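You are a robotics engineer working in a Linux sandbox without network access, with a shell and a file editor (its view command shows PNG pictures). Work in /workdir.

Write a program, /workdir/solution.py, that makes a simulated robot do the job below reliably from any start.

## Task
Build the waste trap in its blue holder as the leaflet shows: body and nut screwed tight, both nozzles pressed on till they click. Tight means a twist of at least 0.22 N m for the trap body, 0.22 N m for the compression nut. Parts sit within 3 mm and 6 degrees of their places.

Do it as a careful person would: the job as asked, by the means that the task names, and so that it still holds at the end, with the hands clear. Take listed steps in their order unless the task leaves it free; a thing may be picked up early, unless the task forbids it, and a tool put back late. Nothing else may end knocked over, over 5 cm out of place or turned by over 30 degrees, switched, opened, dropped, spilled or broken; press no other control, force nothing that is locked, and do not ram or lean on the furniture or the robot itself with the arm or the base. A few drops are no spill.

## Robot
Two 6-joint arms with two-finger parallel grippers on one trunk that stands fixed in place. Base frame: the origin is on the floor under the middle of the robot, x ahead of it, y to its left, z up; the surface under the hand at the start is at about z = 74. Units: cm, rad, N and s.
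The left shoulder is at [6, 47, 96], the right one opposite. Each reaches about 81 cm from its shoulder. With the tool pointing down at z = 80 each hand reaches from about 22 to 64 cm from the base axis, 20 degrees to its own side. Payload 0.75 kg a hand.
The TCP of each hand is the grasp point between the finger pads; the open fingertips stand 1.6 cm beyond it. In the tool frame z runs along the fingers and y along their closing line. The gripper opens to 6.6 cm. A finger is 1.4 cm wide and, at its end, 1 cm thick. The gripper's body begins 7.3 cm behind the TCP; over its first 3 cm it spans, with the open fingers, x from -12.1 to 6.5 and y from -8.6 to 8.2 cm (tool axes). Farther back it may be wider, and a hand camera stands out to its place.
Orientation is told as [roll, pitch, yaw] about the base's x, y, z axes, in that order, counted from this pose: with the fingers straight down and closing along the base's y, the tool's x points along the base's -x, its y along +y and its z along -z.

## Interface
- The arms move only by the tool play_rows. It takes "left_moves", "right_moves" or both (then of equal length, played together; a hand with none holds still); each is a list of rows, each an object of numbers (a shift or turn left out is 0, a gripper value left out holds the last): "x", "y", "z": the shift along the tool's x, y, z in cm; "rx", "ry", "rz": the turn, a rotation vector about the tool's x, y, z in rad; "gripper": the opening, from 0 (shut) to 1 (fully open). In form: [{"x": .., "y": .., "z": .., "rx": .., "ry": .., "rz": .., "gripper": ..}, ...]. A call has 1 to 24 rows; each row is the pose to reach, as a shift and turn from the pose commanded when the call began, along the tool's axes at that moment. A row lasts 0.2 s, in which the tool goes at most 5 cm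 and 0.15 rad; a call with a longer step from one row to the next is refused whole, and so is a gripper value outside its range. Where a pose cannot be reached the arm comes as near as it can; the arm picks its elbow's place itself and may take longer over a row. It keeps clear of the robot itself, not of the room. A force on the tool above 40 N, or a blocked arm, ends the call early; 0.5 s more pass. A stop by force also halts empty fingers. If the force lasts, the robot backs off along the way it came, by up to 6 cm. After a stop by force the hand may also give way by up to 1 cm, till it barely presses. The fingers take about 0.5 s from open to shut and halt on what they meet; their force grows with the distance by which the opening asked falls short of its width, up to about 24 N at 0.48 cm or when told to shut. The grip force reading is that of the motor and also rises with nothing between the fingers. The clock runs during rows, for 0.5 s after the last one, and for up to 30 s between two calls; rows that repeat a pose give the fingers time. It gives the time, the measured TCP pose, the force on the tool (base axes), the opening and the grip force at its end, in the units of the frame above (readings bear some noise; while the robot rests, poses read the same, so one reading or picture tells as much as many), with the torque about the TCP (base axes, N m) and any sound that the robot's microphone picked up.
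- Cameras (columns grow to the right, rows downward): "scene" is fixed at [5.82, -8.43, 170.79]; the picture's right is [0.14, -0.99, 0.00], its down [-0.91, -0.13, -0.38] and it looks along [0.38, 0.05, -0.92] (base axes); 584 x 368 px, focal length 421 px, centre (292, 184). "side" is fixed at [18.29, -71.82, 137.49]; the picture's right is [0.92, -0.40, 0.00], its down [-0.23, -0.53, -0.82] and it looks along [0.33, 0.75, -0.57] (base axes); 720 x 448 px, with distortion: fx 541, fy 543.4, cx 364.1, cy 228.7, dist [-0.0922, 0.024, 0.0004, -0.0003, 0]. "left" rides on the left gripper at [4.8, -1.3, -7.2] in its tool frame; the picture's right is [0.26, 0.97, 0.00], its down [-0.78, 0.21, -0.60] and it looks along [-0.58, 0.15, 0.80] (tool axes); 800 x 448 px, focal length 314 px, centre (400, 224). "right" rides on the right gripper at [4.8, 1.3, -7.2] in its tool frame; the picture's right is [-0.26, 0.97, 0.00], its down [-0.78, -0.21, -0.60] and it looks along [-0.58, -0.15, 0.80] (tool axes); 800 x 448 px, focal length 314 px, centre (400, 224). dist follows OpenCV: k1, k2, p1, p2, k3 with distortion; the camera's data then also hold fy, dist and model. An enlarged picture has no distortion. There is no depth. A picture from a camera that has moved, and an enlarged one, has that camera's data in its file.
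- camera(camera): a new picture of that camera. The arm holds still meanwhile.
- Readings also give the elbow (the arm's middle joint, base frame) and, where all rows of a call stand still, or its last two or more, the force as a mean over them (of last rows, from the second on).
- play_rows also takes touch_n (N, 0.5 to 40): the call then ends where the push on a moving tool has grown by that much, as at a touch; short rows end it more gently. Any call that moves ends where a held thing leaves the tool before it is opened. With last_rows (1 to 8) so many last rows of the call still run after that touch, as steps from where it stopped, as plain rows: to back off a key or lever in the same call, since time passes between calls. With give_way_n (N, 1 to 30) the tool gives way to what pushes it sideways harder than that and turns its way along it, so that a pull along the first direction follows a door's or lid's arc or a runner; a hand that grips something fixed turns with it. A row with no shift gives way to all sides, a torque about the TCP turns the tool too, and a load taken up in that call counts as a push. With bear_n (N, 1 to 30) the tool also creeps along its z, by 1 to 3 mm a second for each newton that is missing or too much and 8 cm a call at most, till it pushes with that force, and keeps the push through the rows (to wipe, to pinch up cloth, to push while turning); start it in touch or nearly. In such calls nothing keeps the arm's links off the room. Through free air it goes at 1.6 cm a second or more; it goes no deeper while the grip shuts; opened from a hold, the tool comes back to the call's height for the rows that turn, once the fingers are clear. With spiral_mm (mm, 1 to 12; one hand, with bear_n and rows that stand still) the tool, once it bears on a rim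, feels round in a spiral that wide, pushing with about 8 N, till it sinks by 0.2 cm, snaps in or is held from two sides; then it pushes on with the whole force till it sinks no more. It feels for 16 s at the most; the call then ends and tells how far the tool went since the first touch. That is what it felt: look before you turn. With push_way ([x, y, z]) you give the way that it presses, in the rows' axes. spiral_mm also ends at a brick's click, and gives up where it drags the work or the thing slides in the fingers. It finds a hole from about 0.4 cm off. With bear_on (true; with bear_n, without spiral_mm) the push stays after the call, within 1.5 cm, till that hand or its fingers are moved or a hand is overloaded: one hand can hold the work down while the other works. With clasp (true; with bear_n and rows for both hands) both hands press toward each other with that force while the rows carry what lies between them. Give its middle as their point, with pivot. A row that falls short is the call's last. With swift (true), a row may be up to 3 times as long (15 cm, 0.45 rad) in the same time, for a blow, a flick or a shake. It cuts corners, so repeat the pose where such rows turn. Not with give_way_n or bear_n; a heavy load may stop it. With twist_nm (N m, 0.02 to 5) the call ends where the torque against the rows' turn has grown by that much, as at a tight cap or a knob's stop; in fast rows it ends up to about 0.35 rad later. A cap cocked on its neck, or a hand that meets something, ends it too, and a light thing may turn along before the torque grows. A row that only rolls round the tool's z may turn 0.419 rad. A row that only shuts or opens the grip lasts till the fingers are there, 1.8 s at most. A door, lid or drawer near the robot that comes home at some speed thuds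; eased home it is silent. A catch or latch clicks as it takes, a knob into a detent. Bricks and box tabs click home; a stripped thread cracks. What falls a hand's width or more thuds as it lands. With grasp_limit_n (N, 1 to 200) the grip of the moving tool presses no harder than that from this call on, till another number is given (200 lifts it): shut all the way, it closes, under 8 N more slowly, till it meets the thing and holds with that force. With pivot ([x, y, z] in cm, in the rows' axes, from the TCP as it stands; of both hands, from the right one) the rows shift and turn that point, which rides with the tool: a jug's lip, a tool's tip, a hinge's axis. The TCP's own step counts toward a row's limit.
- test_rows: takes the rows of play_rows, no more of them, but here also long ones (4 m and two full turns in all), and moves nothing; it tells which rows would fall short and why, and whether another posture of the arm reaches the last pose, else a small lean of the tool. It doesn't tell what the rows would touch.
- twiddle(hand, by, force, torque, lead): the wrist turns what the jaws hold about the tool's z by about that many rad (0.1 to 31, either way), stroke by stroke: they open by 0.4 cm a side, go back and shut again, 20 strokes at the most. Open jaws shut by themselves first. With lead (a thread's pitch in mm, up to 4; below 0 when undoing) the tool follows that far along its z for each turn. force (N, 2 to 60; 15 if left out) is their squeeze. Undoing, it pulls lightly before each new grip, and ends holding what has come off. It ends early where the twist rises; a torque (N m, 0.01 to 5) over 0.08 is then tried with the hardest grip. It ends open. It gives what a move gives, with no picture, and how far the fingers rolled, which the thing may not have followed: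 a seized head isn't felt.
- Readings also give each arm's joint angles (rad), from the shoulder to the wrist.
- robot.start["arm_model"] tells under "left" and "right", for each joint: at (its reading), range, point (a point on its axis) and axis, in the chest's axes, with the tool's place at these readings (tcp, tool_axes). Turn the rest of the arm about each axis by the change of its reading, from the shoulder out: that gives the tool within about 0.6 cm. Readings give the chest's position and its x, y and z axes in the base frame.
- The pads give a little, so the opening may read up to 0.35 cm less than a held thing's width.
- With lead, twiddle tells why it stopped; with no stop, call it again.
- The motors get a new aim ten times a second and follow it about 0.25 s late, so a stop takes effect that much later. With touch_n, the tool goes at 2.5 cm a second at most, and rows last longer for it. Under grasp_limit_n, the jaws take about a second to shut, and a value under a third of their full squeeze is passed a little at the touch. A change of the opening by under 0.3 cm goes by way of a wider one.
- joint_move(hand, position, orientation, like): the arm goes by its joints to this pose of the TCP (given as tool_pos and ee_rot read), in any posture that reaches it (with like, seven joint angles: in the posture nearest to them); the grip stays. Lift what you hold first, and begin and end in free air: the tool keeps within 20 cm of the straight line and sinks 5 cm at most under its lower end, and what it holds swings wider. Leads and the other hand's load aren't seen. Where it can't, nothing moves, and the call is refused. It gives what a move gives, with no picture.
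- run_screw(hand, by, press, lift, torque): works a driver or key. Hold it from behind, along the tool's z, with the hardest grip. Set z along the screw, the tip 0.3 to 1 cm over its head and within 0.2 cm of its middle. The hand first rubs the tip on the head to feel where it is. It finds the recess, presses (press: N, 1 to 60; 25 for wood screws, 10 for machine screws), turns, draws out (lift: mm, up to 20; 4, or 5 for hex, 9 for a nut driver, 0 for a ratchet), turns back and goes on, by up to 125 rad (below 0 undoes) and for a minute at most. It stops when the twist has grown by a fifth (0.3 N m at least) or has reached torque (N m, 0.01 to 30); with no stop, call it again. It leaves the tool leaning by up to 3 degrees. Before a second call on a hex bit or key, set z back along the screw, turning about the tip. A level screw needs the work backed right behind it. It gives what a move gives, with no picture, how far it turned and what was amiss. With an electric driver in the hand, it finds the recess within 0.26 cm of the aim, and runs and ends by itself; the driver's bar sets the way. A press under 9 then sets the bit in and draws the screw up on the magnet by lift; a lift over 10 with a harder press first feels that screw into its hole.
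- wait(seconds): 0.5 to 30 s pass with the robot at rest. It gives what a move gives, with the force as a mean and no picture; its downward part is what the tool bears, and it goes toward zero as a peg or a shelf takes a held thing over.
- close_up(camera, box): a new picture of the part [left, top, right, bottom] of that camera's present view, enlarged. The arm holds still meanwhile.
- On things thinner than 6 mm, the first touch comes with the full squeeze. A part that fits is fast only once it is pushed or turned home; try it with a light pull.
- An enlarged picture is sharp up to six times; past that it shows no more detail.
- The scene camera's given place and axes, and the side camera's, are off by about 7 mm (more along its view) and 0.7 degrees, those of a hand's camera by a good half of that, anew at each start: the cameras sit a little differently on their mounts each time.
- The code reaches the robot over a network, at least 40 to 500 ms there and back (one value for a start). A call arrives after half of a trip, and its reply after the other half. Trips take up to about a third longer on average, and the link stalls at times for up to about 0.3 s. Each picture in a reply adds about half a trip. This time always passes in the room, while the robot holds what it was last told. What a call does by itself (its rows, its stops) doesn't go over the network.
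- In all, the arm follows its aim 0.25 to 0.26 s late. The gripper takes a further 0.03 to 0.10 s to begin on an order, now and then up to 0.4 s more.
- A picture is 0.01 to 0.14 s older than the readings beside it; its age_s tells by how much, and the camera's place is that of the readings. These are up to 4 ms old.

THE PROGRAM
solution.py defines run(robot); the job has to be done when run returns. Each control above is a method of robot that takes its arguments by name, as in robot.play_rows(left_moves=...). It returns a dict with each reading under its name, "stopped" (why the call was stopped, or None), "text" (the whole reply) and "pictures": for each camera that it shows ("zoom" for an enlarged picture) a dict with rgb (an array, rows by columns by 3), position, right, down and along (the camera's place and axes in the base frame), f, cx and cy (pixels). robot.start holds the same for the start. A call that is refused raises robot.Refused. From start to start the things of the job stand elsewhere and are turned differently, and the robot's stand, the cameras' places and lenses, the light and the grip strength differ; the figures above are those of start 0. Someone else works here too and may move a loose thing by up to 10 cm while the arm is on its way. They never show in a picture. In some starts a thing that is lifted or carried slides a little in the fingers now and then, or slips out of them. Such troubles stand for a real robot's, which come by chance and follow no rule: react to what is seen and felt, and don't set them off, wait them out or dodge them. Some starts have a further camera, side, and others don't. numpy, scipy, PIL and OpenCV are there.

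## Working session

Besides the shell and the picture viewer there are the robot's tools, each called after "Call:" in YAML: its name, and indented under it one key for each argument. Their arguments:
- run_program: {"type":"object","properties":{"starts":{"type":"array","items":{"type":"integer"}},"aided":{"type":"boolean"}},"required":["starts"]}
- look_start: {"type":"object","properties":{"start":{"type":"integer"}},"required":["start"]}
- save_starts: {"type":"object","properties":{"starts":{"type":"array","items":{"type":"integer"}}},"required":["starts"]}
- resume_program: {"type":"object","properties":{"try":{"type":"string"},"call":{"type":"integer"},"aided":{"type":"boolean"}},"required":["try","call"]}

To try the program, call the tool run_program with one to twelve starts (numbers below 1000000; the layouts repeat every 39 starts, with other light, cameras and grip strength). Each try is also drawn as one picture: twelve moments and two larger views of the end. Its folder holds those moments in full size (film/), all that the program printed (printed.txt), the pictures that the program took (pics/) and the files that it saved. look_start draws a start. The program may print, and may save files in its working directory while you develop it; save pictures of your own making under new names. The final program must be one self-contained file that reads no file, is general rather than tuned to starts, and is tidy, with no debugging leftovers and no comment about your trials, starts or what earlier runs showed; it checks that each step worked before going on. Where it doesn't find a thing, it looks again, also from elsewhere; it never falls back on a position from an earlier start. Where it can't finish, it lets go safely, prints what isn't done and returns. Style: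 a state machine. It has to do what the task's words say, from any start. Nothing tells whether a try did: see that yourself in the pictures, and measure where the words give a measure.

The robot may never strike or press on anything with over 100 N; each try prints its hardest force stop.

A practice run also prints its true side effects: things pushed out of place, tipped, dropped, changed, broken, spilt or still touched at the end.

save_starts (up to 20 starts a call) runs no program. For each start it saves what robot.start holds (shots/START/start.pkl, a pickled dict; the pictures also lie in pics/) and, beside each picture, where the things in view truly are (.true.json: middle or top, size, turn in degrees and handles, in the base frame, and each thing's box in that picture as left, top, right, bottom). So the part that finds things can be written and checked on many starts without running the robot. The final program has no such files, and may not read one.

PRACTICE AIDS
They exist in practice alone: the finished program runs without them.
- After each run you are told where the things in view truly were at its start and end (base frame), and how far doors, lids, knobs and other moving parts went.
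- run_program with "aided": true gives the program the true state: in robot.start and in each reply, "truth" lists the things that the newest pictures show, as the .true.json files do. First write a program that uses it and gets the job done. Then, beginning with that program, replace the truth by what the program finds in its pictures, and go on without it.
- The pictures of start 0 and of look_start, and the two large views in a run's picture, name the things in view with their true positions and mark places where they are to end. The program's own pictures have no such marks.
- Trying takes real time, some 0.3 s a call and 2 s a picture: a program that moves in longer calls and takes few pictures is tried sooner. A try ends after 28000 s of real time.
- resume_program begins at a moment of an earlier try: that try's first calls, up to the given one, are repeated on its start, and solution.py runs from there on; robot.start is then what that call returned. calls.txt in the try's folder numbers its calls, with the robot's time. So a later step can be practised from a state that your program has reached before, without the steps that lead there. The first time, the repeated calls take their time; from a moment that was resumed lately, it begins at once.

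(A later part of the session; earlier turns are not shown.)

```bash
cd /workdir/dev; cat p9_plan.py
```

```text
# ---------------------------------------------------------------- keeping clear, and choosing grasps

def lattice(x, y, z, gap):
    return np.array(list(itertools.product(*(np.linspace(a, b, int((b - a) / gap) + 2) for a, b in (x, y, z)))))


def finger_points():
    depths = np.r_[np.arange(1.6, -1, -0.4), np.arange(-1.5, -7.4, -0.8)]
    known = [-7.3, -4, -3, 0, 1.6]
    return np.array([(x, y, z) for z in depths
                     for x in np.linspace(np.interp(z, known, [-3.4, -2.3, -1.9, -0.8, -0.7]),
                                          np.interp(z, known, [3.3, 3.0, 1.8, 1.2, 0.9]), 3)
                     for y in np.interp(z, known, [0.7, 0.5, 0.4, 0, 0]) + np.array([0, np.interp(z, known, [1.8, 1.8, 1.8, 1.2, 1.0])])])


FINGER_POINTS = finger_points()
BODY_POINTS = np.vstack([lattice((-3.3, 2.6), (-8.6, 8.6), (-10.4, -7.2), 2.0),
                         lattice((-4, 3.5), (-4, 4), (-20, -10), 3.0),
                         lattice((-12.2, -3), (-2.8, 2.8), (-14, -7.3), 2.5),
                         lattice((2.5, 6.6), (-2.8, 2.8), (-11, -6.8), 2.0)])


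def hand_points(opening):
    """Points all over the gripper in the tool frame, and the room that each needs beyond the fingertips'."""
    finger = FINGER_POINTS + [0, opening / 2, 0]
    points = np.vstack([finger, finger * [1, -1, 1], BODY_POINTS])
    return points, np.clip(-0.1 * points[:, 2], 0, 0.8)


def clearance(points, needs, things, enough):
    """How far the points keep from the things beyond their needs, up to enough."""
    least = enough
    for thing in things:
        local = carry(inverse(thing.T), points)
        for piece, (middle, radius) in zip(thing.solid.pieces, thing.solid.balls):
            near = ((local - middle) ** 2).sum(axis=1) < (radius + needs + enough) ** 2
            if near.any():
                least = min(least, (piece.distance(local[near]) - needs[near]).min())
    return least


def arm_clearance(arm, q, things, enough):
    """How far the whole arm and its load keep from the things and the table at joint readings q."""
    T, (elbow, wrist, _) = arm.true(q), arm.linkage.chain(q)
    points, needs = hand_points(arm.opening)
    load = carry(arm.held.local, arm.held.solid.corners) if arm.held else np.zeros((0, 3))
    points = np.vstack([carry(T, points), carry(T, load), np.linspace(elbow, wrist, 8)])
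    needs = np.r_[needs, np.zeros(len(load)), np.full(8, 4.5)]
    return min(clearance(points, needs, things, enough), (points[:, 2] - needs).min() - TABLE)


def route(arm, goal, things):
    """Joint readings to sweep through to reach goal, or None. The room kept grows away from both ends."""
    def raised(q, height):
        T = arm.true(q)
        inward = unit((arm.linkage.shoulder - T[:3, 3]) * [1, 1, 0])
        options = (arm.joints(shifted(T, height * (UP + pull * inward))) for pull in (0, 0.4, 0.8))
        return next((via for via in options if via is not None and arm.linkage.allows(via)), q)

    def clear(q, growth):
        here = arm.true(q)[:2, 3]
        wanted = min(2.5, *(room + growth * np.linalg.norm(here - end) for end, room in ends))
        return arm_clearance(arm, q, things, 3.0) >= wanted

    ends = [(arm.true(q)[:2, 3], arm_clearance(arm, q, things, 3.0) - 0.3) for q in (arm.q, goal)]
    for growth in (0.3, 0.05, 0.0):
        for up, down in sorted(itertools.product((0, 4, 9, 15, 22), repeat=2), key=sum):
            stops = [raised(arm.q, up)] * (up > 0) + [raised(goal, down)] * (down > 0) + [goal]
            if all(clear(q, growth) for a, b in zip([arm.q] + stops, stops)
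                   for q in np.linspace(a, b, int(np.abs(b - a).max() / 0.05) + 2)[1:]):
                return stops
    return None


# For each part: its width where it is gripped, how high above its foot the fingertips end, and the usual pitch.
GRIPS = {"bottom": (5.64, 2.5, 0.2), "catcher": (1.3, 3.95, 0.1), "seal": (5.76, -0.25, 0.1), "body": (4.4, 6.1, 0.0),
         "cone": (4.29, 0.2, 0.1), "nut": (5.28, 0.5, 0.0), "pipe": (4.2, 9.9, 0.0), "valve": (1.2, 1.7, 0.2),
         "nozzle": (2.08, 1.6, 0.1), "washer": (3.98, 0.4, 0.1)}
# The width and the height at which a part is gripped from the side of its foot.
FOOT_GRIPS = {"bottom": (5.64, 3.0), "catcher": (3.94, 1.0), "body": (5.8, 0.8), "cone": (4.29, 0.6),
              "nut": (5.28, 0.9), "pipe": (3.2, 2.0), "valve": (1.6, 0.7), "nozzle": (3.24, 0.6), "washer": (3.98, 0.9)}
PINCH, CAMERA = np.array([0.1, 0.0, 1.0]), np.array([4.8, 0.0, -7.2])
TURNS = np.arange(24) * np.pi / 12
# Scores of transfers: below AWKWARD other ways are weighed, and each detour costs DETOUR.
AWKWARD, HOPELESS, DETOUR = -1.8, -6.0, 0.7


class Hold:
    """A grip on a part: the tool's pose in the part's frame, pitched away from the part's axis.

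    The fingers stop short of the usual depth by back, and open wider than the part by play.
    At a seat it costs more if the hand lies flat, or if its camera can't see the part's foot."""

    def __init__(self, name, yaw, pitch, back=0.0, play=1.6):
        self.name, self.yaw, self.pitch = name, yaw, pitch
        self.width, tips, usual = GRIPS[name]
        height = tips + 0.6 * np.cos(pitch) + 0.7 * abs(np.sin(pitch))
        if abs(pitch) > 1.7:
            self.width, height = FOOT_GRIPS.get(name, (self.width, height))
        R = hand_axes(yaw, pitch)
        self.T = pose(height * UP - R @ (PINCH + back * UP), R)
        self.cost = min(abs(pitch - usual), 0.8) + back + 0.4 * (1.6 - play)
        foot = inverse(self.T)[:3, 3] - CAMERA
        self.seat_cost = 3 * max(0.2 + np.arctan2(foot[0], foot[2]), 0) + max(abs(pitch) - 0.8, 0)
        self.wide, self.loose = min(self.width + play, OPEN), min(self.width + 0.8, OPEN)

    def variants(self, step):
        return [Hold(self.name, self.yaw + 2 * step * i, self.pitch + step * j, back, play)
                for i in (-1, 0, 1) for j in (-1, 0, 1) for back in (0, 0.3) for play in (1.6, 0.7)]


def sides(thing):
    """The yaws of the grips that close level on a thing as it rests."""
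    up = thing.T[2, :3]
    return TURNS if up[2] > 0.8 else TURNS[::2] if up[2] < -0.8 else np.arctan2(up[1], up[0]) + np.array([0, np.pi])


def holds(thing):
    if lean(thing.T) < FALLEN:
        return [Hold(thing.name, yaw, pitch) for yaw in TURNS for pitch in (-0.2, 0, 0.1, 0.2, 0.35, 0.5, 0.7, 0.9)]
    return [Hold(thing.name, yaw, sign * pitch, back) for yaw in sides(thing) for sign in (1, -1)
            for pitch in np.arange(0.05, 2.7, 0.1) if abs(pitch - lean(thing.T)) < 1.1 for back in (0, 0.35)]


def away(T):
    """The direction in which a hand leaves the pose T: between upward and backward."""
    return unit(UP - T[:3, 2])


def ease(arm, T, opening, things, rise):
    """From 0 down: how comfortably the hand comes to the pose T from where the shift rise puts it."""
    if T[2, 2] > -0.3 or abs(T[2, 1]) > 0.5:
        return -np.inf
    joints = []
    for shift in (0, rise, 2.5 * UP):
        joints.append(q := arm.joints(shifted(T, shift)))
        if q is None or not arm.linkage.allows(q, 0.04) or np.abs(q - joints[0]).max() > 0.8:
            return -np.inf
    points, needs = hand_points(opening)
    points = carry(T, points)
    if (over := (points[:, 2] - needs).min() - TABLE) < -0.4:
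        return -np.inf
    swept = np.vstack([points + share * rise for share in (0, 0.4, 1)])
    room = min(clearance(swept, np.tile(needs, 3), things, 0.6), over + 0.45)
    strain = np.mean([max(0.8 - q[2], 0) + max(0.5 - q[4], 0) + 0.03 * q[5] ** 2 + 0.1 * q[3] ** 2 for q in joints])
    return 2 * (room - 0.6) + 6 * min(room - 0.1, 0) + 15 * min(over + 0.02, 0) - strain


def pick_ease(arm, thing, hold, others):
    T = thing.T @ hold.T
    shunned = sum(np.exp(-np.sum((T - failed) ** 2)) for failed in arm.failed_grips)
    return ease(arm, T, hold.wide, others, 5 * away(T)) - hold.cost - shunned


def resting(name, point, R):
    """The pose of a part that rests on the table in the attitude R, with its middle over a point."""
    return dropped(name, pose(point - R @ (SHAPES[name].middle * UP), R))


def gap(thing, others):
    """How far a thing keeps from the others, up to 5 cm."""
    points = carry(thing.T, thing.solid.corners)
    return clearance(points, np.zeros(len(points)), others, 5.0)


class Transfer:
    """A way to take a thing to a goal pose with one hand. As a detour, it ends on the table."""

    def __init__(self, score, thing=None, arm=None, hold=None, goal=None, detour=False):
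        self.score, self.thing, self.arm, self.hold, self.goal, self.detour = score, thing, arm, hold, goal, detour


def best_of(ways):
    return max(ways, key=lambda way: way.score, default=Transfer(-np.inf))


class Planner:
    """Finds how to take one thing somewhere, among the others."""

    def __init__(self, arms, holder, thing, others, picks=None):
        self.arms, self.holder, self.thing, self.others = arms, holder, thing, others
        self.picks = picks or self.rated((arm, hold) for hold in holds(thing) for arm in arms)
        for step in (0.065, 0.03):
            if picks is None and self.picks[0][0] < -1.0:
                finer = self.rated((arm, other) for _, arm, hold in self.picks[:6] for other in hold.variants(step))
                self.picks = sorted(self.picks + finer, key=lambda pick: -pick[0])

    def rated(self, grips):
        """The grips as (score, arm, hold), best first."""
        picks = [(pick_ease(arm, self.thing, hold, self.others), arm, hold) for arm, hold in grips]
        return sorted(picks, key=lambda pick: -pick[0])

    def direct(self, goals, detour=False):
        """The easiest transfer to one of the (cost, pose) goals."""
        best, known = Transfer(-np.inf), {}
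        for score, arm, hold in self.picks:
            score -= 0 if detour else hold.seat_cost
            for cost, goal in goals:
                if score - cost > max(best.score, HOPELESS):
                    key = arm, ((goal @ hold.T).round(2) + 0.0).tobytes()
                    if key not in known:
                        known[key] = ease(arm, goal @ hold.T, hold.loose, self.others, 4 * UP)
                    if score - cost + known[key] > max(best.score, HOPELESS):
                        best = Transfer(score - cost + known[key], self.thing, arm, hold, goal, detour)
        return best

    def spots(self, R, shoulder, shunned, count):
        """A few free (cost, point) places for the thing in the attitude R, handy for that shoulder."""
        rated, spots = [], []
        for point in carry(self.holder.T, spread_points((-9, -24), (12, 25), 2.0) - TABLE * UP):
            placed = Thing(self.thing.name, resting(self.thing.name, point, R))
            edge = carry(placed.T, placed.solid.corners)[:, 0].min() - self.holder.T[0, 3] + 13
            if (room := min(gap(placed, self.others), 2 * edge)) > 1.0:
                crowding = sum(max(17 - np.linalg.norm((point - place)[:2]), 0) for place in shunned)
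                stretch = max(abs(np.linalg.norm((point - shoulder)[:2]) - 44) - 6, 0)
                rated.append((0.15 * max(4 - room, 0) + 0.15 * crowding + 0.04 * stretch, point))
        for cost, point in sorted(rated, key=lambda spot: spot[0]):
            if len(spots) < count and all(np.linalg.norm(point - other) > 9 for _, other in spots):
                spots.append((cost, point))
        return spots

    def stagings(self, shoulder, *shunned):
        """Transfers to free spots, best first.

        A fallen thing is stood up, if need be a little askew to right itself, or laid down head first."""
        name, fallen, options = self.thing.name, lean(self.thing.T) > FALLEN, []
        shunned = (*shunned, self.holder.T[:3, 3])
        tilts = [(tilt, swing(self.thing.T[2, :3] * [1, 1, 0] * tilt + UP, UP))
                 for tilt in ((0, 0.12, 0.25) if fallen and name != "pipe" else (0,))]
        for cost, point in self.spots(np.eye(3), shoulder, shunned, 5):
            goals = [(cost + 2 * tilt, resting(name, point, rot_z(turn) @ R)) for tilt, R in tilts for turn in TURNS]
            options.append([(cost, T) for cost, T in goals if gap(Thing(name, T), self.others) > 1.0])
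        for arm, turn in itertools.product(self.arms if fallen else (), (0, -0.6, 0.6)):
            R = rot_z(arm.linkage.bearing(self.holder.T[:3, 3]) + turn) @ rot_y(-np.pi / 2)
            options += [[(cost, resting(name, point, R @ rot_z(-yaw))) for yaw in sides(self.thing)]
                        for cost, point in self.spots(R @ rot_z(-sides(self.thing)[0]), arm.linkage.shoulder, shunned, 2)]
        return sorted((way for goals in options if (way := self.direct(goals, True)).arm), key=lambda way: -way.score)

    def plan(self, goals, shoulder, detours=2):
        """The first transfer on the easiest way to one of the goals, scored by the hardest on that way."""
        best = self.direct(goals)
        if best.score < AWKWARD and detours and self.picks[0][0] - DETOUR > best.score:
            for way in self.stagings(shoulder)[:6]:
                if way.score - DETOUR > best.score + 0.3:
                    staged = Thing(self.thing.name, settled(self.thing.name, way.goal))
                    onward = Planner(self.arms, self.holder, staged, self.others).plan(goals, shoulder, detours - 1)
                    way.score = min(way.score, onward.score) - DETOUR
                    best = best_of([best, way])
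        return best


def settled(name, T):
    """The pose in which a part comes to rest when it is let go on the table at T."""
    return resting(name, carry(T, SHAPES[name].middle * UP), rot_z(heading(T))) if lean(T) < FALLEN else T
```

```bash
cd /workdir/dev; cat pa_job.py
```

```text
# ---------------------------------------------------------------- the job

class Step:
    """A part's place on its base, by the heights of its foot there.

    It meets the first rim at entry, the hand takes it down to rest, and it ends at seat.
    It may go in at any of the yaws, which are counted from the holder."""

    def __init__(self, name, base, entry, rest, seat=None, aside=0.0, yaws=TURNS, push=0.6, fastening=None):
        self.name, self.base, self.aside, self.yaws, self.push = name, base, aside, yaws, push
        self.entry, self.rest, self.seat, self.fastening = entry, rest, rest if seat is None else seat, fastening


THREAD_PITCH, THREAD_ANGLE, TIGHT = 0.31, 15.83, 0.38
ACROSS = -np.pi / 2
PIPE = Step("pipe", "body", 8.55, 4.0, yaws=(ACROSS, -ACROSS), push=1.0)
STEPS = (
    Step("bottom", "holder", 2.82, 1.2, yaws=TURNS[::4], push=1.0),
    Step("catcher", "bottom", 5.6, 2.1),
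    Step("seal", "bottom", 5.6, 4.0),
    Step("body", "bottom", 5.6, 5.28, 4.5, yaws=(ACROSS + THREAD_ANGLE,), fastening="thread"),
    Step("cone", "body", 7.8, 7.62, 7.42),
    Step("nut", "body", 8.25, 7.32, 6.47, fastening="thread"),
    PIPE,
    Step("valve", "pipe", 9.5, 8.0, aside=4.8),
    Step("valve", "pipe", 9.5, 8.0, aside=-4.8),
    Step("nozzle", "pipe", 10.8, 8.55, aside=4.8, fastening="click"),
    Step("nozzle", "pipe", 10.8, 8.55, aside=-4.8, fastening="click"),
    Step("washer", "pipe", 11.5, 11.05, 10.77),
)
SEEN, PATIENCE = 0.2, 10


class Job:
    """The state machine. Each state does its piece of work, checks it, and returns the next state."""

    def __init__(self, robot):
        self.robot = robot
        self.arms = [Arm(robot, side) for side in ("left", "right")]
        self.room = Room(robot, self.arms)
        self.steps, self.setbacks, self.detours, self.fastened, self.squared = list(STEPS), 0, 0, False, 0
        self.way = self.part = self.arm = None

    def run(self, state):
        while state is not None:
            try:
                state = state()
            except (Trouble, self.robot.Refused) as trouble:
                print(f"Setback: {trouble}")
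                self.setbacks += 1
                state = self.recover if self.setbacks < PATIENCE + 4 else self.report

    # -------- where things are

    @property
    def step(self):
        return self.steps[0]

    @property
    def base(self):
        return self.room.named(self.step.base)[0]

    def place(self, height, yaw):
        """The pose of the present step's part with its foot at that height on its base."""
        return self.base.T @ pose((self.step.aside, 0, height), rot_z(yaw - heading(self.base.T)))

    def seating(self, part):
        """A part's pose, counted from the base's foot on the axis of the present step's seat."""
        return pose((-self.step.aside, 0, 0)) @ inverse(self.base.T) @ part.T

    def height(self):
        return self.seating(self.part)[2, 3]

    def entered(self, part):
        """Whether a part is at least in the mouth of the present step's seat."""
        T = self.seating(part)
        return (part.name == self.step.name and np.linalg.norm(T[:2, 3]) < 0.8 and lean(T) < 0.35
                and self.step.seat - 0.6 < T[2, 3] < self.step.entry + 0.15)

    def skew(self, step, part):
        """By how much a part is turned from the nearest of a step's yaws."""
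        return min(wrap(heading(part.T) - heading(self.room.holder.T) - np.array(step.yaws)), key=abs)

    def aim(self, height, turn=0.0, aside=(0, 0)):
        """The tool pose that holds the part over its seat, with its foot at that height on its base."""
        return shifted(self.place(height, heading(self.way.goal) + turn), (*aside, 0)) @ inverse(self.part.local)

    def nearest_arm(self, point):
        return min(self.arms, key=lambda arm: np.linalg.norm(point - arm.linkage.shoulder))

    # -------- planning

    def planner(self, thing, others=None):
        return Planner(self.arms, self.room.holder, thing, self.room.obstacles(thing) if others is None else others)

    def put_aside(self, thing, *shunned):
        return best_of(self.planner(thing).stagings(self.nearest_arm(self.base.middle).linkage.shoulder, *shunned))

    def make_room(self):
        """The transfer that takes a part away which the body's outlet would hit, or the grown trap box in."""
        room, levels = self.room, {"holder": 0.0}
        swept = [Thing("body", self.place(self.step.seat, yaw)) for yaw in TURNS]
        grown = room.obstacles(*room.spare())
        for step in STEPS:
            for thing in room.loose(step.name) if step.name != "body" else ():
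                if np.linalg.norm(thing.middle - self.base.middle) < 20:
                    limit = 0 if gap(thing, swept) > 0.8 else np.inf
                    later = self.planner(thing, grown).picks[0][0] - limit
                    if later < AWKWARD - DETOUR and (way := self.put_aside(thing)).score > later + DETOUR:
                        return way
            levels[step.name] = levels[step.base] + step.seat
            grown.append(Thing(step.name, room.holder.T @ pose(R=rot_z(ACROSS)) @ pose((step.aside, 0, levels[step.name]))))
        return None

    def unblock(self, thing, goals, shoulder):
        """The transfer that takes a part away which is in the way of the hand at a thing."""
        room = self.room
        free = self.planner(thing, room.obstacles(*room.spare())).plan(goals, shoulder)
        blockers = [other for other in room.spare() if free.arm and other is not thing and
                    pick_ease(free.arm, thing, free.hold, [other]) < pick_ease(free.arm, thing, free.hold, []) - 1]
        way = best_of(self.put_aside(other, thing.middle) for other in blockers)
        way.score = min(way.score, free.score) - DETOUR
        return way

    def plan(self):
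        """Finds the next transfer: the part to its seat, or first it or another one to a free spot."""
        step, things, turn = self.step, self.room.loose(self.step.name), heading(self.room.holder.T)
        goals = [(0.0, self.place(step.rest, turn + yaw)) for yaw in step.yaws]
        shoulder, may_detour = self.nearest_arm(goals[0][1][:3, 3]).linkage.shoulder, self.detours < 6
        if entered := [thing for thing in things if self.entered(thing)]:
            skew = self.skew(step, entered[0]) if step.name in ("bottom", "pipe") else 0.0
            way = self.planner(entered[0]).direct([(0.0, self.place(step.rest, heading(entered[0].T) - skew))])
        elif not (way := step.name == "body" and may_detour and self.make_room()):
            planners = [self.planner(thing) for thing in things]
            way = best_of(planner.direct(goals) for planner in planners)
            if way.score < AWKWARD and may_detour:
                way = best_of(planner.plan(goals, shoulder) for planner in planners)
            if way.score < AWKWARD - DETOUR and may_detour:
                way = best_of([way] + [self.unblock(thing, goals, shoulder) for thing in things])
        if not np.isfinite(way.score):
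            raise Trouble(f"there is no way to grip the {step.name}")
        self.way, self.part, self.arm = way, way.thing, way.arm

    # -------- pieces of work that several states share

    def travel(self, arm, T=None):
        """Takes a hand to a pose, or home, clear of everything. The other hand goes home first."""
        for mover in sorted(self.arms, key=lambda other: other is arm):
            q = mover.joints(T) if mover is arm and T is not None else mover.home
            if q is None or not mover.linkage.allows(q):
                raise Trouble("a place is out of reach")
            if np.abs(q - mover.q).max() > (0.1 if q is mover.home else 0.0):
                stops = route(mover, q, self.room.obstacles(mover.held))
                if stops is None:
                    raise Trouble("there is no clear way")
                for stop in stops:
                    mover.sweep(stop)

    def sight(self, *doubt):
        """Looks at the resting part, and tells whether it is as known. If not, notes what the picture shows."""
        part, room = self.part, self.room
        part.doubt(*doubt)
        view = room.look(self.arm, part)
        merit = room.pin(view, part)
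        if merit < 0.35 or not part.sure and not self.entered(part):
            reach = 2 if merit > SEEN else 13
            others = [thing for thing in room.in_sight() if thing is not part]
            score, found = find(view, part.name, part.middle[:2] - reach, part.middle[:2] + reach, room.without(part))
            if score > FOUND and agreement(view, found, others + [found]) > merit + 0.08:
                room.things[room.things.index(part)], found.sure = found, True
                return False
        if merit < SEEN:
            room.things.remove(part)
        part.sure = True
        return merit >= SEEN

    def feel(self, *loosened):
        """Looks how the part sits in the fingers."""
        self.part.loosen(self.arm.tool.T @ pose(PINCH), [0.15, 0.05, 0.15, 0.01, 0.04, 0.04])
        if self.room.pin(self.room.look(self.arm, self.part, *loosened), self.part) < 0.15:
            raise Trouble(f"the {self.part.name} doesn't show between the fingers")

    def grip(self, width):
        """Shuts the fingers on the part, which centres and squares it between the pads."""
        arm, part = self.arm, self.part
        arm.stay(0.0)
        if abs(arm.opening + 0.1 - width) > 0.35:
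            raise Trouble(f"the fingers haven't got the {part.name} as they should")
        part.hang(arm.tool)
        arm.held, arm.held_width, part.built = part, width, False
        axis = part.local[:3, 2]
        middle = carry(part.local, UP * carry(inverse(part.local), PINCH))
        square = swing(axis, axis * [1, 0, 1])
        part.local = pose(middle * [1, 0, 1] - square @ middle, square) @ part.local

    def let_go(self, parent=None):
        """Takes the push off and opens the fingers a little."""
        arm = self.arm
        arm.play([arm.q], touching=True)
        self.part.hang(parent)
        arm.held = None
        arm.stay(min(arm.held_width + 0.8, OPEN))

    def over_tips(self, T):
        """How far the part's top stands above the fingertips at the tool pose T."""
        return carry(self.part.T, self.part.solid.corners)[:, 2].max() - carry(T, 1.6 * UP)[2]

    def withdraw(self):
        arm = self.arm
        arm.move(shifted(arm.tool.T, (self.over_tips(arm.tool.T) + 2.5) * away(arm.tool.T)), 0.7)
        arm.stay(OPEN)

    # -------- the states

    def survey(self):
        """Finds the things with the scene camera, and ties both hands to them."""
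        room = self.room
        for arm in self.arms:
            arm.sweep(arm.home)
        room.holder, room.things = None, []
        view = room.overview()
        room.revise(view)
        for arm in self.arms:
            side = np.sign(arm.linkage.shoulder[1])
            aside = side * (24 - 4 * (self.setbacks % 3)) - room.holder.T[1, 3] / 2
            arm.sweep(arm.joints(self.lookout(arm, aside)))
        room.calibrate(view)
        return self.choose

    def lookout(self, arm, aside):
        point = self.room.holder.T[:3, 3] + (-12, aside, 28)
        return pose(point, hand_axes(arm.linkage.bearing(point), 0.33))

    def search(self):
        """Looks over the bench anew; for a part that is still missing, also with the hands' cameras."""
        room = self.room
        self.travel(self.arms[0])
        room.revise(room.overview())
        for aside in (20, 4, -4, -20):
            if not room.loose(self.step.name):
                arm = self.arms[aside < 0]
                self.travel(arm, self.lookout(arm, aside))
                room.search(room.look(arm), self.step.name)
        if not room.loose(self.step.name):
            raise Trouble(f"the {self.step.name} is nowhere to be seen")
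        return self.choose

    def choose(self):
        """Decides what to take next, and how."""
        if not self.steps or self.setbacks >= PATIENCE:
            return self.finish
        if not (things := self.room.loose(self.step.name)):
            return self.search
        if self.step.name == "bottom":
            self.study(things[0])
        self.plan()
        return self.fetch

    def study(self, bottom):
        """Finds from the side how the hexagon under the trap bottom is turned."""
        room, arm = self.room, self.nearest_arm(bottom.middle)
        for turn in (0, 0.5, -0.5, 1.0, -1.0):
            R = hand_axes(arm.linkage.bearing(bottom.middle) + turn, 0.55)
            T = pose(bottom.middle - 10 * R[:, 2], R)
            if lean(bottom.T) < 0.3 and ease(arm, shifted(T, -2 * UP), OPEN, room.obstacles(), 4 * UP) > -0.8:
                self.travel(arm, T)
                bottom.doubt(0.5, 0.05, 0.02, 0.01)
                view = room.look(arm, bottom)
                bottom.local = bottom.local @ pose(R=rot_z(hexagon_turn(view, bottom, room.in_sight())))
                return

    def fetch(self):
        """Comes down on the part, looking twice on the way, and lifts it."""
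        arm, part, hold = self.arm, self.part, self.way.hold
        others, back = self.room.obstacles(part), away(part.T @ hold.T)
        planned, turn = pick_ease(arm, part, hold, others), 0.02 if part.name == "bottom" else 0.1
        if ease(arm, shifted(part.T @ hold.T, 5 * back), OPEN, others, 0 * UP) < -1.0:
            arm.stay(hold.wide)
        self.travel(arm, shifted(part.T @ hold.T, 5 * back))
        if not self.sight(0.5, 0.05, 0.05, turn) or pick_ease(arm, part, hold, others) < planned - 0.7:
            return self.rethink()
        arm.move(shifted(part.T @ hold.T, (self.over_tips(part.T @ hold.T) + 1) * back), 1.0, opening=hold.wide)
        if not self.sight(0.2, 0.03, 0.03, turn / 2):
            return self.rethink()
        arm.failed_grips.append(part.T @ hold.T)
        arm.move(part.T @ hold.T, 0.5)
        arm.settle(part.T @ hold.T, PINCH, 0.12, 0.12, 4)
        if np.linalg.norm(arm.miss(part.T @ hold.T, PINCH)) > 0.5:
            raise Trouble(f"the fingers don't get round the {part.name}")
        self.grip(hold.width)
        if self.entered(part):
            arm.move(self.aim(self.height()), 0.3, touching=True)
            return self.insert
        arm.move(shifted(arm.tool.T, 2.8 * UP), 0.7)
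        self.feel()
        arm.failed_grips.pop()
        return self.set_down if self.way.detour else self.hover

    def rethink(self):
        self.setbacks += 0.5
        self.arm.stay(OPEN if self.arm.opening > OPEN - 0.3 else None)
        return self.choose

    def set_down(self):
        """Puts the part on a free spot of the table."""
        arm, part = self.arm, self.part
        self.detours += 1
        self.travel(arm, shifted(self.way.goal, 3 * UP) @ inverse(part.local))
        self.feel()
        arm.move(shifted(self.way.goal, 0.6 * UP) @ inverse(part.local), 0.7)
        for depth in (0.15, 0.3, 0.45, 0.6):
            arm.move(shifted(self.way.goal, -depth * UP) @ inverse(part.local), 0.25, touching=True)
            if part.T[2, 3] < self.way.goal[2, 3] + 0.08:
                break
        self.let_go()
        self.withdraw()
        part.local = settled(part.name, part.T)
        self.sight(0.3, 0.05, 0.03, 0.1)
        return self.choose

    def hover(self):
        """Brings the part over its seat, and measures both in one picture."""
        arm, bottom = self.arm, self.room.named("bottom")[0]
        self.travel(arm, self.aim(self.step.entry + 3.0))
        for height in (1.0, 0.6):
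            loosened = [thing for thing in (bottom, self.base) if thing.built]
            for thing in loosened:
                thing.doubt(*((0.1, 0.01, 0.006) if thing is bottom else (0.03, 0.01, 0.004)), 0.04)
            self.feel(*loosened)
            arm.move(self.aim(self.step.entry + height), 0.6)
        arm.settle(self.aim(self.step.entry + 0.6), self.part.local[:3, 3], 0.06, 0.3, 3)
        return self.insert

    def insert(self):
        """Works the part down to its rest with small twists, and circles where it sticks."""
        arm, step, stalls = self.arm, self.step, 0
        arm.clicked = False
        while stalls < 5:
            before = self.height()
            low = max(min(before, step.entry + 0.2) - step.push * (1 + 0.15 * stalls), step.rest - 0.4)
            turn, radius = min(0.05 + 0.08 * stalls, 0.25), 0.08 * max(stalls - 1, 0)
            path = [arm.joints(self.aim(before + (low - before) * min(phase / np.pi, 1), turn * np.sin(phase),
                                        radius * np.array([np.cos(phase), np.sin(phase)])))
                    for phase in np.arange(1, 13) * np.pi / 6]
            arm.play([q for q in path if q is not None and np.abs(q - arm.q).max() < 0.6], touching=True)
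            if self.height() < step.rest + 0.12 or step.fastening == "click" and arm.clicked:
                break
            stalls = stalls + 1 if self.height() > before - 0.15 else 0
        else:
            self.feel()
            if self.height() > step.entry - 0.25:
                arm.move(shifted(arm.tool.T, 2 * UP), 0.6)
                self.setbacks += 1
                return self.hover if self.setbacks < PATIENCE else self.recover
        return self.press if step.fastening == "click" else self.release

    def press(self):
        """Presses harder and harder till the part clicks."""
        arm = self.arm
        for depth in (0.5, 1.0, 1.5, 2.0, 2.5):
            if not (self.fastened or arm.clicked):
                arm.move(self.aim(self.height() - depth), 0.2, touching=True)
        self.fastened = self.fastened or arm.clicked
        return self.release

    def release(self):
        self.let_go(self.base)
        self.withdraw()
        return self.check

    def check(self):
        """Looks whether the part sits as it should. If not, it is taken in hand again."""
        room, step, part, base = self.room, self.step, self.part, self.base
        part.local = pose((step.aside, 0, np.clip(part.local[2, 3], step.seat, step.entry)), rot_z(heading(part.local)))
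        part.doubt(0.1, 0.3, 0.02, 0.1)
        base.doubt(0.03, 0.01, 0.004, 0.06)
        if room.pin(room.look(self.arm, part, *[base] * base.built), part) < SEEN:
            room.things.remove(part)
            self.fastened = False
            raise Trouble(f"the {part.name} isn't at its place")
        threaded = step.fastening == "thread" and not self.fastened
        part.built = (self.entered(part) and self.height() < (step.rest if threaded else step.seat) + 0.25
                      and lean(self.seating(part)) < 0.1 and (self.fastened or step.fastening != "click"))
        if not part.built:
            print(f"Setback: the {part.name} isn't home yet")
            self.setbacks += 1
            return self.choose
        return self.screw if threaded else self.advance

    def advance(self):
        """Goes on to the next step. Before the last, a pipe that the work has turned is squared again."""
        self.steps.pop(0)
        self.setbacks, self.detours, self.fastened = 0, 0, False
        for arm in self.arms:
            arm.failed_grips.clear()
        if len(self.steps) == 1 and self.squared < 2 and abs(self.skew(PIPE, self.base)) > 0.06:
            self.base.built, self.squared = False, self.squared + 1
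            self.steps.insert(0, PIPE)
        return self.choose

    def coaxial(self, roll, rise=0.0):
        """The tool pose that grips the part along its axis with the last joint at that angle."""
        T = self.part.T @ pose(UP * (GRIPS[self.part.name][1] + 1.6 + rise), DOWN)
        if (q := self.arm.joints(T)) is None:
            raise Trouble("the thread is out of reach")
        return self.arm.true(np.r_[q[:5], roll])

    def wind(self, angle, rate):
        """Turns the last joint clockwise and follows the thread down. Tells whether the twist rose."""
        arm, count = self.arm, int(abs(angle) / rate) + 1
        change = arm.joints(shifted(arm.tool.T, -UP * THREAD_PITCH * angle / (2 * np.pi))) - arm.q
        change[5] = -arm.linkage.sense * angle
        commands = [arm.q + arm.lead + change * k / count for k in range(1, count + 1)]
        return not arm.command(commands, twist_nm=0.12 if angle > 0 else 1.0) or arm.torque > 0.2

    def tighten(self):
        """Adds torque in small steps, and tells whether it has come up to tight."""
        arm = self.arm
        for _ in range(8):
            if arm.torque < TIGHT:
                arm.command([arm.q + arm.lead - arm.linkage.sense * 0.018 * np.eye(6)[5]] * 2)
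        return arm.torque >= TIGHT

    def screw(self):
        """Turns the part down its thread stroke by stroke, slowly near the end, till it is tight."""
        step, part = self.step, self.part
        arm = self.arm = self.nearest_arm(part.middle)
        sense, turned = -arm.linkage.sense, 0.0
        self.travel(arm, self.coaxial(-2.6 * sense, self.over_tips(self.coaxial(0)) + 0.7))
        for _ in range(7):
            part.doubt(0.05, 0.15, 0.01, 0.2)
            self.room.look(arm, part)
            left = (self.height() - step.seat) / THREAD_PITCH * 2 * np.pi
            brisk = max(min(left, THREAD_ANGLE - turned) - 1.5, left - 4)
            arm.settle(self.coaxial(-2.6 * sense), (0, 0, 0), 0.1, 0.2, 4)
            self.grip(GRIPS[part.name][0])
            arm.move(shifted(arm.tool.T, -0.3 * UP), touching=True)
            while (done := sense * arm.q[5] + 2.6) < 5.1:
                pace = (min(brisk - done, 4.5), 0.2) if brisk - done > 0.5 else (0.8, 0.035)
                if self.wind(min(pace[0], 5.4 - done), pace[1]) and self.tighten():
                    if left - done < 9:
                        self.fastened = True
                        return self.release
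                    self.wind(-sense * arm.q[5] - 2.8, 0.1)
                    raise Trouble(f"the {part.name} binds on its thread")
            turned += done
            self.let_go(self.base)
            arm.stay(OPEN)
            part.local, part.built = pose(UP * part.local[2, 3], rot_z(heading(part.local))), True
            arm.move(self.coaxial(arm.q[5], 0.8), 0.5)
            arm.sweep(np.r_[arm.q[:5], -2.6 * sense])
        raise Trouble(f"the {part.name} doesn't get tight")

    def recover(self):
        """Frees the hand after a setback."""
        arm, room = self.arm, self.room
        if arm is None:
            return self.survey if self.setbacks < PATIENCE else self.report
        if arm.held and self.entered(arm.held):
            return self.release
        if arm.held and arm.opening < 0.5 * arm.held_width:
            room.things.remove(arm.held)
            arm.held = None
        if arm.held:
            arm.move(shifted(arm.tool.T, 2 * UP), 0.8)
            planner = Planner(self.arms, room.holder, arm.held, room.obstacles(arm.held), [(0.0, arm, self.way.hold)])
            self.way = best_of(planner.stagings(arm.linkage.shoulder))
            return self.set_down if self.way.arm else self.report
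        arm.stay(min(arm.opening + 1.5, OPEN))
        arm.move(shifted(arm.tool.T, 4 * away(arm.tool.T)), 0.8)
        arm.stay(OPEN)
        return self.search if self.setbacks < PATIENCE else self.finish

    def finish(self):
        self.travel(self.arms[0])
        return self.report

    def report(self):
        print("Not done: " + ", ".join(step.name for step in self.steps) if self.steps else "The trap is built.")


def run(robot):
    job = Job(robot)
    job.run(job.survey)
```

```bash
cd /workdir/dev; cat p7_arm.py p8_room.py
```

```text
# ---------------------------------------------------------------- one arm with its hand and camera

OPEN = 6.6
# Half the dead band that friction gives each joint: the command must lead the joint by this much.
DEAD_BAND = np.array([0.002, 0.0135, 0.007, 0.003, 0.003, 0.002])
# How far the readings may be off: the six joints, the shoulder's place, and the hand on the wrist.
FAULT_SPREAD = np.array([0.008, 0.012, 0.012, 0.035, 0.035, 0.06, 0.4, 0.4, 0.4, 0.1, 0.1, 0.25, 0.005, 0.005, 0.02])
LOCAL_SPREAD = np.array([0.08, 0.08, 0.08, 0.004, 0.004, 0.004])


class Arm:
    """Moves one hand by true poses. Its pictures teach it how these differ from its readings."""

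    def __init__(self, robot, side):
        self.robot, self.side = robot, side
        self.held, self.held_width, self.clicked, self.failed_grips = None, 0.0, False, []
        self.linkage = Linkage(robot.start["arm_model"][side], np.array(robot.start["chest position"]))
        self.faults, self.fault_spread, self.local_fault = np.zeros(15), np.diag(FAULT_SPREAD ** 2), np.zeros(6)
        self.tool, self.lead, self.gains = Frame(np.eye(4)), np.zeros(6), np.ones(3)
        self.fingers = [Frame(np.eye(4), self.tool, solid) for solid in FINGERS.values()]
        self.q = np.delete(robot.start[side + "_joint angles"], 2)
        self.fitted_at = self.q
        self.read(robot.start)
        self.mount = inverse(self.linkage.tool(self.q)) @ camera_pose(robot.start["pictures"][side])
        self.camera = Frame(self.mount, self.tool)
        self.home = self.joints(pose((24, np.sign(self.linkage.shoulder[1]) * 45, 106), DOWN))

    def model(self, q, faults):
        return shifted(self.linkage.tool(q + faults[:6]), faults[6:9]) @ untwist(faults[9:])

    def true(self, q):
        """The pose that the tool truly has when the joints read q."""
        return self.model(q, self.faults) @ untwist(self.local_fault)

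    def joints(self, T):
        """The joint readings that put the tool truly at T, or None beyond reach."""
        T = T @ inverse(untwist(self.faults[9:]) @ untwist(self.local_fault))
        q = self.linkage.solve(shifted(T, -self.faults[6:9]))
        return None if q is None else q - self.faults[:6]

    def note(self, reading):
        q = self.linkage.solve(reading)
        if q is not None:
            self.local_fault *= np.exp(-np.abs(q - self.q).max() / 0.4)
            self.q = q
        self.tool.local = self.true(self.q)

    def read(self, reply):
        value = {key[len(self.side) + 1:]: item for key, item in reply.items() if key.startswith(self.side + "_")}
        self.note(pose(value["tool_pos"], Rotation.from_euler("xyz", value["ee_rot"]).as_matrix() @ DOWN))
        self.opening, self.reply = value["opening"], reply
        self.force, self.moment = np.array(value.get("mean force", value["force"])), np.array(value["moment"])
        for sign, finger in zip(FINGERS, self.fingers):
            finger.local = pose((0, sign * self.opening / 2, 0))

    def view(self):
        """A new picture from the hand's camera."""
        picture, before = self.robot.camera(camera=self.side)["pictures"][self.side], self.q
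        self.note(camera_pose(picture) @ inverse(self.mount))
        self.lead = self.lead - (self.q - before)
        return View(picture, self.camera, self.gains)

    def find_fingers(self, view):
        """Learns from the open fingers in a view how the camera truly sits on the hand."""
        self.camera.believe([0.3, 0.3, 0.4, 0.004, 0.004, 0.004])
        align(view, self.fingers, self.fingers, self.camera)
        fit([view], self.fingers, self.fingers, (8, 4, 2), [self.camera])
        self.camera.believe(None)

    def fault_slopes(self):
        here = inverse(self.model(self.q, self.faults))
        return np.column_stack([twist(here @ self.model(self.q, self.faults + step)) / 1e-4
                                for step in 1e-4 * np.eye(15)])

    def doubt(self):
        """Lets a fit move the tool as far as its true pose is still unknown."""
        slopes = self.fault_slopes()
        self.tool.local = self.model(self.q, self.faults)
        self.tool.believe(slopes @ self.fault_spread @ slopes.T + np.diag(LOCAL_SPREAD ** 2))
        self.tool.local = self.true(self.q)

    def learn(self):
        """Takes the fitted pose of the tool into the estimate of the readings' faults."""
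        gain = self.fault_spread @ self.fault_slopes().T @ np.linalg.inv(self.tool.spread)
        self.faults = self.faults + gain @ self.tool.drift()
        self.fault_spread = self.fault_spread + 0.7 * gain @ (self.tool.fitted_spread - self.tool.spread) @ gain.T
        self.local_fault, self.fitted_at = twist(inverse(self.model(self.q, self.faults)) @ self.tool.T), self.q

    def play(self, path, opening=None, touching=False, **options):
        """Follows joint readings row by row, with the command ahead of each joint by its dead band.

        In free air the command then falls back, so that the joints rest. In touch it stays as a push."""
        last, lead, wanted, commands = self.q, self.lead, np.clip(self.lead, -DEAD_BAND, DEAD_BAND), []
        for q in path:
            moving = np.abs(q - last) > 0.0015
            wanted, last = np.where(moving, np.sign(q - last) * DEAD_BAND, wanted), np.where(moving, q, last)
            lead = wanted if len(path) < 4 else lead + np.clip(wanted - lead, -0.008, 0.008)
            commands.append(q + lead)
        if path and not touching:
            commands += [commands[-1], commands[-1], path[-1]]
        before, through = self.q, self.command(commands, opening, **options)
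        if not touching:
            self.lead = np.where(np.abs(self.q - before) > 0.002, 0.6, 0.0) * self.lead
            if not through:
                raise Trouble(f"the {self.side} hand was stopped on its way")
        return through

    def command(self, commands, opening=None, **options):
        """Sends joint commands as they are, and tells whether they all ran."""
        for first in range(0, len(commands), 24):
            origin, part = inverse(self.linkage.tool(self.q + self.lead)), commands[first:first + 24]
            grip = {} if opening is None else {"gripper": min(opening / OPEN, 1.0)}
            rows = [dict(zip(("x", "y", "z", "rx", "ry", "rz"), twist(origin @ self.linkage.tool(q)).tolist()), **grip)
                    for q in part]
            self.send("play_rows", **{self.side + "_moves": rows}, **options)
            if self.reply["stopped"]:
                return False
            self.lead = part[-1] - self.q
        return True

    def send(self, control, **arguments):
        self.read(getattr(self.robot, control)(**arguments))
        self.lead = np.zeros(6)
        self.clicked = self.clicked or any(sound in self.reply["text"] for sound in ("click", "snap"))
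        if self.held and self.opening < 0.5 * self.held_width:
            raise Trouble(f"the {self.held.name} has left the fingers")

    @property
    def torque(self):
        """The torque of the last joint."""
        return abs(self.moment @ self.linkage.tool(self.q)[:3, 2])

    def stay(self, opening=None, rows=1, **options):
        """Holds the command as it is, and moves only the fingers."""
        aim, row = self.q + self.lead, {"x": 0.0} if opening is None else {"gripper": min(opening / OPEN, 1.0)}
        self.send("play_rows", **{self.side + "_moves": [row] * rows}, **options)
        self.lead = aim - self.q

    def line(self, T, pace):
        """Joint readings along the straight way to a true pose, as far as the arm reaches."""
        start, turn = self.tool.T, rot_log(self.tool.T[:3, :3].T @ T[:3, :3])
        shift, path = T[:3, 3] - start[:3, 3], []
        count = int(max(np.linalg.norm(shift) / pace, np.linalg.norm(turn) / min(0.06 * pace, 0.1))) + 1
        for share in np.arange(1, count + 1) / count:
            q = self.joints(pose(start[:3, 3] + share * shift, start[:3, :3] @ rot_exp(share * turn)))
            if q is None or not self.linkage.allows(q) or np.abs(q - (path[-1] if path else self.q)).max() > 1:
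                break
            path.append(q)
        return path

    def move(self, T, pace=1.5, **options):
        return self.play(self.line(T, pace), **options)

    def sweep(self, q, pace=3.8):
        """Goes to joint readings q by the direct way of the joints, starting and ending gently."""
        shares = np.linspace(0, 1, 41)
        poses = [self.linkage.tool(self.q + share * (q - self.q)) for share in shares]
        steps = np.array([twist(inverse(a) @ b) for a, b in zip(poses, poses[1:])])
        rows = np.maximum(np.linalg.norm(steps[:, :3], axis=1) / pace, np.linalg.norm(steps[:, 3:], axis=1) / 0.115)
        count = int(rows.sum()) + 4
        speed = np.minimum(np.minimum(np.arange(count) + 1, count - np.arange(count)) / 3, 1)
        shares = np.interp(np.cumsum(speed) / speed.sum() * rows.sum(), np.r_[0, np.cumsum(rows)], shares)
        return self.play([self.q + share * (q - self.q) for share in shares])

    def miss(self, T, point):
        """How far a point of the tool is from where the pose T would put it."""
        return carry(self.tool.T, point) - carry(T, point)

    def settle(self, T, point=(0, 0, 0), across=0.05, height=0.15, tries=6):
        """Corrects small errors of a point of the tool, at last by the light wrist joints alone."""
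        for _ in range(tries):
            miss, turn = self.miss(T, point), rot_log(self.tool.T[:3, :3] @ T[:3, :3].T)
            if abs(miss[2]) > height or np.linalg.norm(miss[:2]) > 0.3 or np.linalg.norm(turn) > 0.025:
                self.move(T)
            elif np.linalg.norm(miss[:2]) > across:
                self.play([self.q + self.wrist_turn(-miss[:2], point)])
            else:
                return True
        return False

    def wrist_turn(self, shift, point):
        """The turn of the wrist that shifts a point of the tool sideways by that much."""
        turns = np.eye(6)[3:5]
        slopes = np.column_stack([self.miss(self.true(self.q - 0.001 * turn), point)[:2] / 0.001 for turn in turns])
        return np.linalg.solve(slopes.T @ slopes + 4 * np.eye(2), slopes.T @ shift) @ turns


# ---------------------------------------------------------------- what is known of the room

PARTS = ("pipe", "body", "bottom", "nut", "nozzle", "nozzle", "catcher", "seal", "cone", "washer", "valve", "valve")
# Stretches of the table, counted from the holder, on which things are looked for.
STRETCH = {"board": ((11, -6), (23, 6)), "leaflet": ((24, -20), (40, 20))}
BENCH = ((-14, -40), (29, 40))
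FOUND = 0.3


class Room:
    """The things on the bench, as the scene camera and the hands' cameras have shown them."""

    def __init__(self, robot, arms):
        self.robot, self.arms, self.things, self.holder = robot, arms, [], None
        self.scene, self.gains = Frame(camera_pose(robot.start["pictures"]["scene"])), np.ones(3)

    def named(self, name):
        return [thing for thing in self.things if thing.name == name]

    def without(self, *left_out):
        return [thing for thing in self.things if thing not in left_out]

    def loose(self, name=None):
        """The things, of that name or of any, that are neither fixed nor built in."""
        return [thing for thing in self.things
                if name in (None, thing.name) and not thing.built and thing.name not in ("holder", "mat")]

    def spare(self):
        """The parts that aren't built in yet."""
        return [thing for thing in self.loose() if thing.name in PARTS]

    def obstacles(self, *left_out):
        """What a hand must keep clear of, with the work of others on both sides of the mat."""
        return self.without(*left_out, *self.named("mat")) + [Thing("neighbours", self.holder.T)]

    def in_sight(self):
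        """Everything that a picture may show."""
        return self.things + [finger for arm in self.arms for finger in arm.fingers]

    def stretch(self, name):
        return self.holder.T[:2, 3] + np.array(STRETCH.get(name, BENCH))

    def overview(self):
        """A sharp view of the bench from the scene camera. The first one begins with finding the holder."""
        whole = self.robot.camera(camera="scene")["pictures"]["scene"]
        if self.holder is None:
            self.gains = mat_gains(whole, self.scene, spread_points((33, -14), (55, 18), 0.7))
            merit, holder = find(View(whole, self.scene, self.gains), "holder", (20, -30), (65, 30), [])
            if merit < FOUND:
                raise Trouble("the holder doesn't show")
            self.holder, self.things = holder, [holder, Thing("mat", np.eye(4), holder)]
        view = View(whole, self.scene)
        pixels = view.project(spread_points(*self.stretch("bench"), 2.0))
        pixels, size = pixels[view.holds(pixels, 0)], view.size / 3
        low, span = pixels.min(axis=0), np.ptp(pixels, axis=0)
        corners = itertools.product(*(np.linspace(a, a + max(b - c, 0), int(b / c) + 1)
                                      for a, b, c in zip(low, span, size)))
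        boxes = [np.r_[corner, corner + size].tolist() for corner in np.minimum(list(corners), view.size - size)
                 if ((pixels > corner) & (pixels < corner + size)).all(axis=1).sum() > 8]
        tiles = [self.robot.close_up(camera="scene", box=box)["pictures"]["zoom"] for box in boxes]
        view = View(mosaic(whole, tiles), self.scene, self.gains)
        view.expose(self.things)
        return view

    def search(self, view, name, stretch=None):
        """Adds the thing of that name to the room if the view shows it."""
        stretch = self.stretch(name) if stretch is None else stretch
        merit, thing = find(view, name, *stretch, self.things)
        if merit < 0.45 and name in ("pipe", "body", "bottom"):
            again = find(view, name, *stretch, self.without(*self.named("leaflet")), 14)
            merit, thing = max((merit, thing), again, key=lambda result: result[0])
        if merit < (FOUND if name in PARTS else 0.15):
            return None
        self.things.append(thing)
        return thing

    def missing(self):
        wanted = ("board", "leaflet") + PARTS
        return [name for i, name in enumerate(wanted) if len(self.named(name)) <= wanted[:i].count(name)]

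    def register(self, arm, view, shown):
        """Searches for the hand's pose in a view, again and again till the things bear one out. Gives its merit."""
        room, best = self.in_sight(), (-1.0, None)
        for seed in range(6):
            arm.doubt()
            spread = arm.tool.spread
            arm.tool.spread = spread * (1 + seed) ** 1.5
            align(view, shown, room, arm.tool, seed)
            fit([view], shown, room, frames=[arm.tool])
            merit = np.mean(sorted(agreement(view, thing, room) for thing in shown)[-4:])
            best = max(best, (merit, arm.tool.T), key=lambda result: result[0])
            if merit > 0.3:
                break
        arm.tool.local, arm.tool.spread = best[1], spread
        return best[0]

    def calibrate(self, overview):
        """Ties the scene camera, both hands and all things together. The hands must face the bench."""
        shown = self.without(*self.named("mat"))
        for thing in shown:
            thing.doubt(3.0, *((0.01, 0.001) if thing.name in FURNITURE else (0.05, 0.02)), 0.1)
        self.scene.believe([0.7] * 3 + [0.012] * 3)
        fit([overview], shown, self.things, (5, 3))
        views = [overview]
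        for arm in self.arms:
            picture = self.robot.camera(camera=arm.side)["pictures"][arm.side]
            mat = carry(self.holder.T, spread_points((-11, -23), (20, 23), 0.8) - TABLE * UP)
            arm.gains = mat_gains(picture, arm.camera, mat, shown + arm.fingers)
            views.append(View(picture, arm.camera, arm.gains))
            arm.find_fingers(views[-1])
            if self.register(arm, views[-1], shown) < 0.25:
                raise Trouble(f"the {arm.side} hand's picture doesn't match the bench")
            views[-1].expose(self.in_sight())
        fit(views, shown, self.in_sight(), (6, 4, 3))
        for arm in self.arms:
            arm.learn()
        self.scene.believe(None)
        self.holder.believe(None)
        return views

    def revise(self, view):
        """Looks in a view for the loose things that it doesn't bear out, and for those that are missing."""
        for thing in self.loose():
            if agreement(view, thing, self.in_sight()) < 0.15:
                self.things.remove(thing)
                if not self.search(view, thing.name):
                    self.things.append(thing)
        for name in self.missing():
            self.search(view, name)

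    def look(self, arm, *loosened):
        """Takes a picture from a hand, and fits that hand and the things in view to it.

        The loosened things keep the doubt that they were given; the others hardly move."""
        view = arm.view()
        view.expose(self.in_sight())
        eye = view.camera.T
        shown = [thing for thing in self.without(*self.named("mat"))
                 if 0 < (thing.middle - eye[:3, 3]) @ eye[:3, 2] < 45]
        for thing in self.without(*loosened):
            thing.trust()
        arm.doubt()
        if np.abs(arm.q - arm.fitted_at).max() > 0.25:
            align(view, [thing for thing in shown if thing is not arm.held], self.in_sight(), arm.tool)
        fit([view], shown, self.in_sight())
        arm.learn()
        return view

    def pin(self, view, thing):
        """Tries four times the doubt on a thing just fitted to a view, and gives the better agreement."""
        room = self.in_sight()
        near, merit = thing.local, agreement(view, thing, room)
        thing.spread = 16 * thing.spread
        align(view, [thing], room, thing)
        fit([view], [thing], room, frames=[thing])
        if (far := agreement(view, thing, room)) > merit + 0.05:
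            return far
        thing.local = near
        return merit
```

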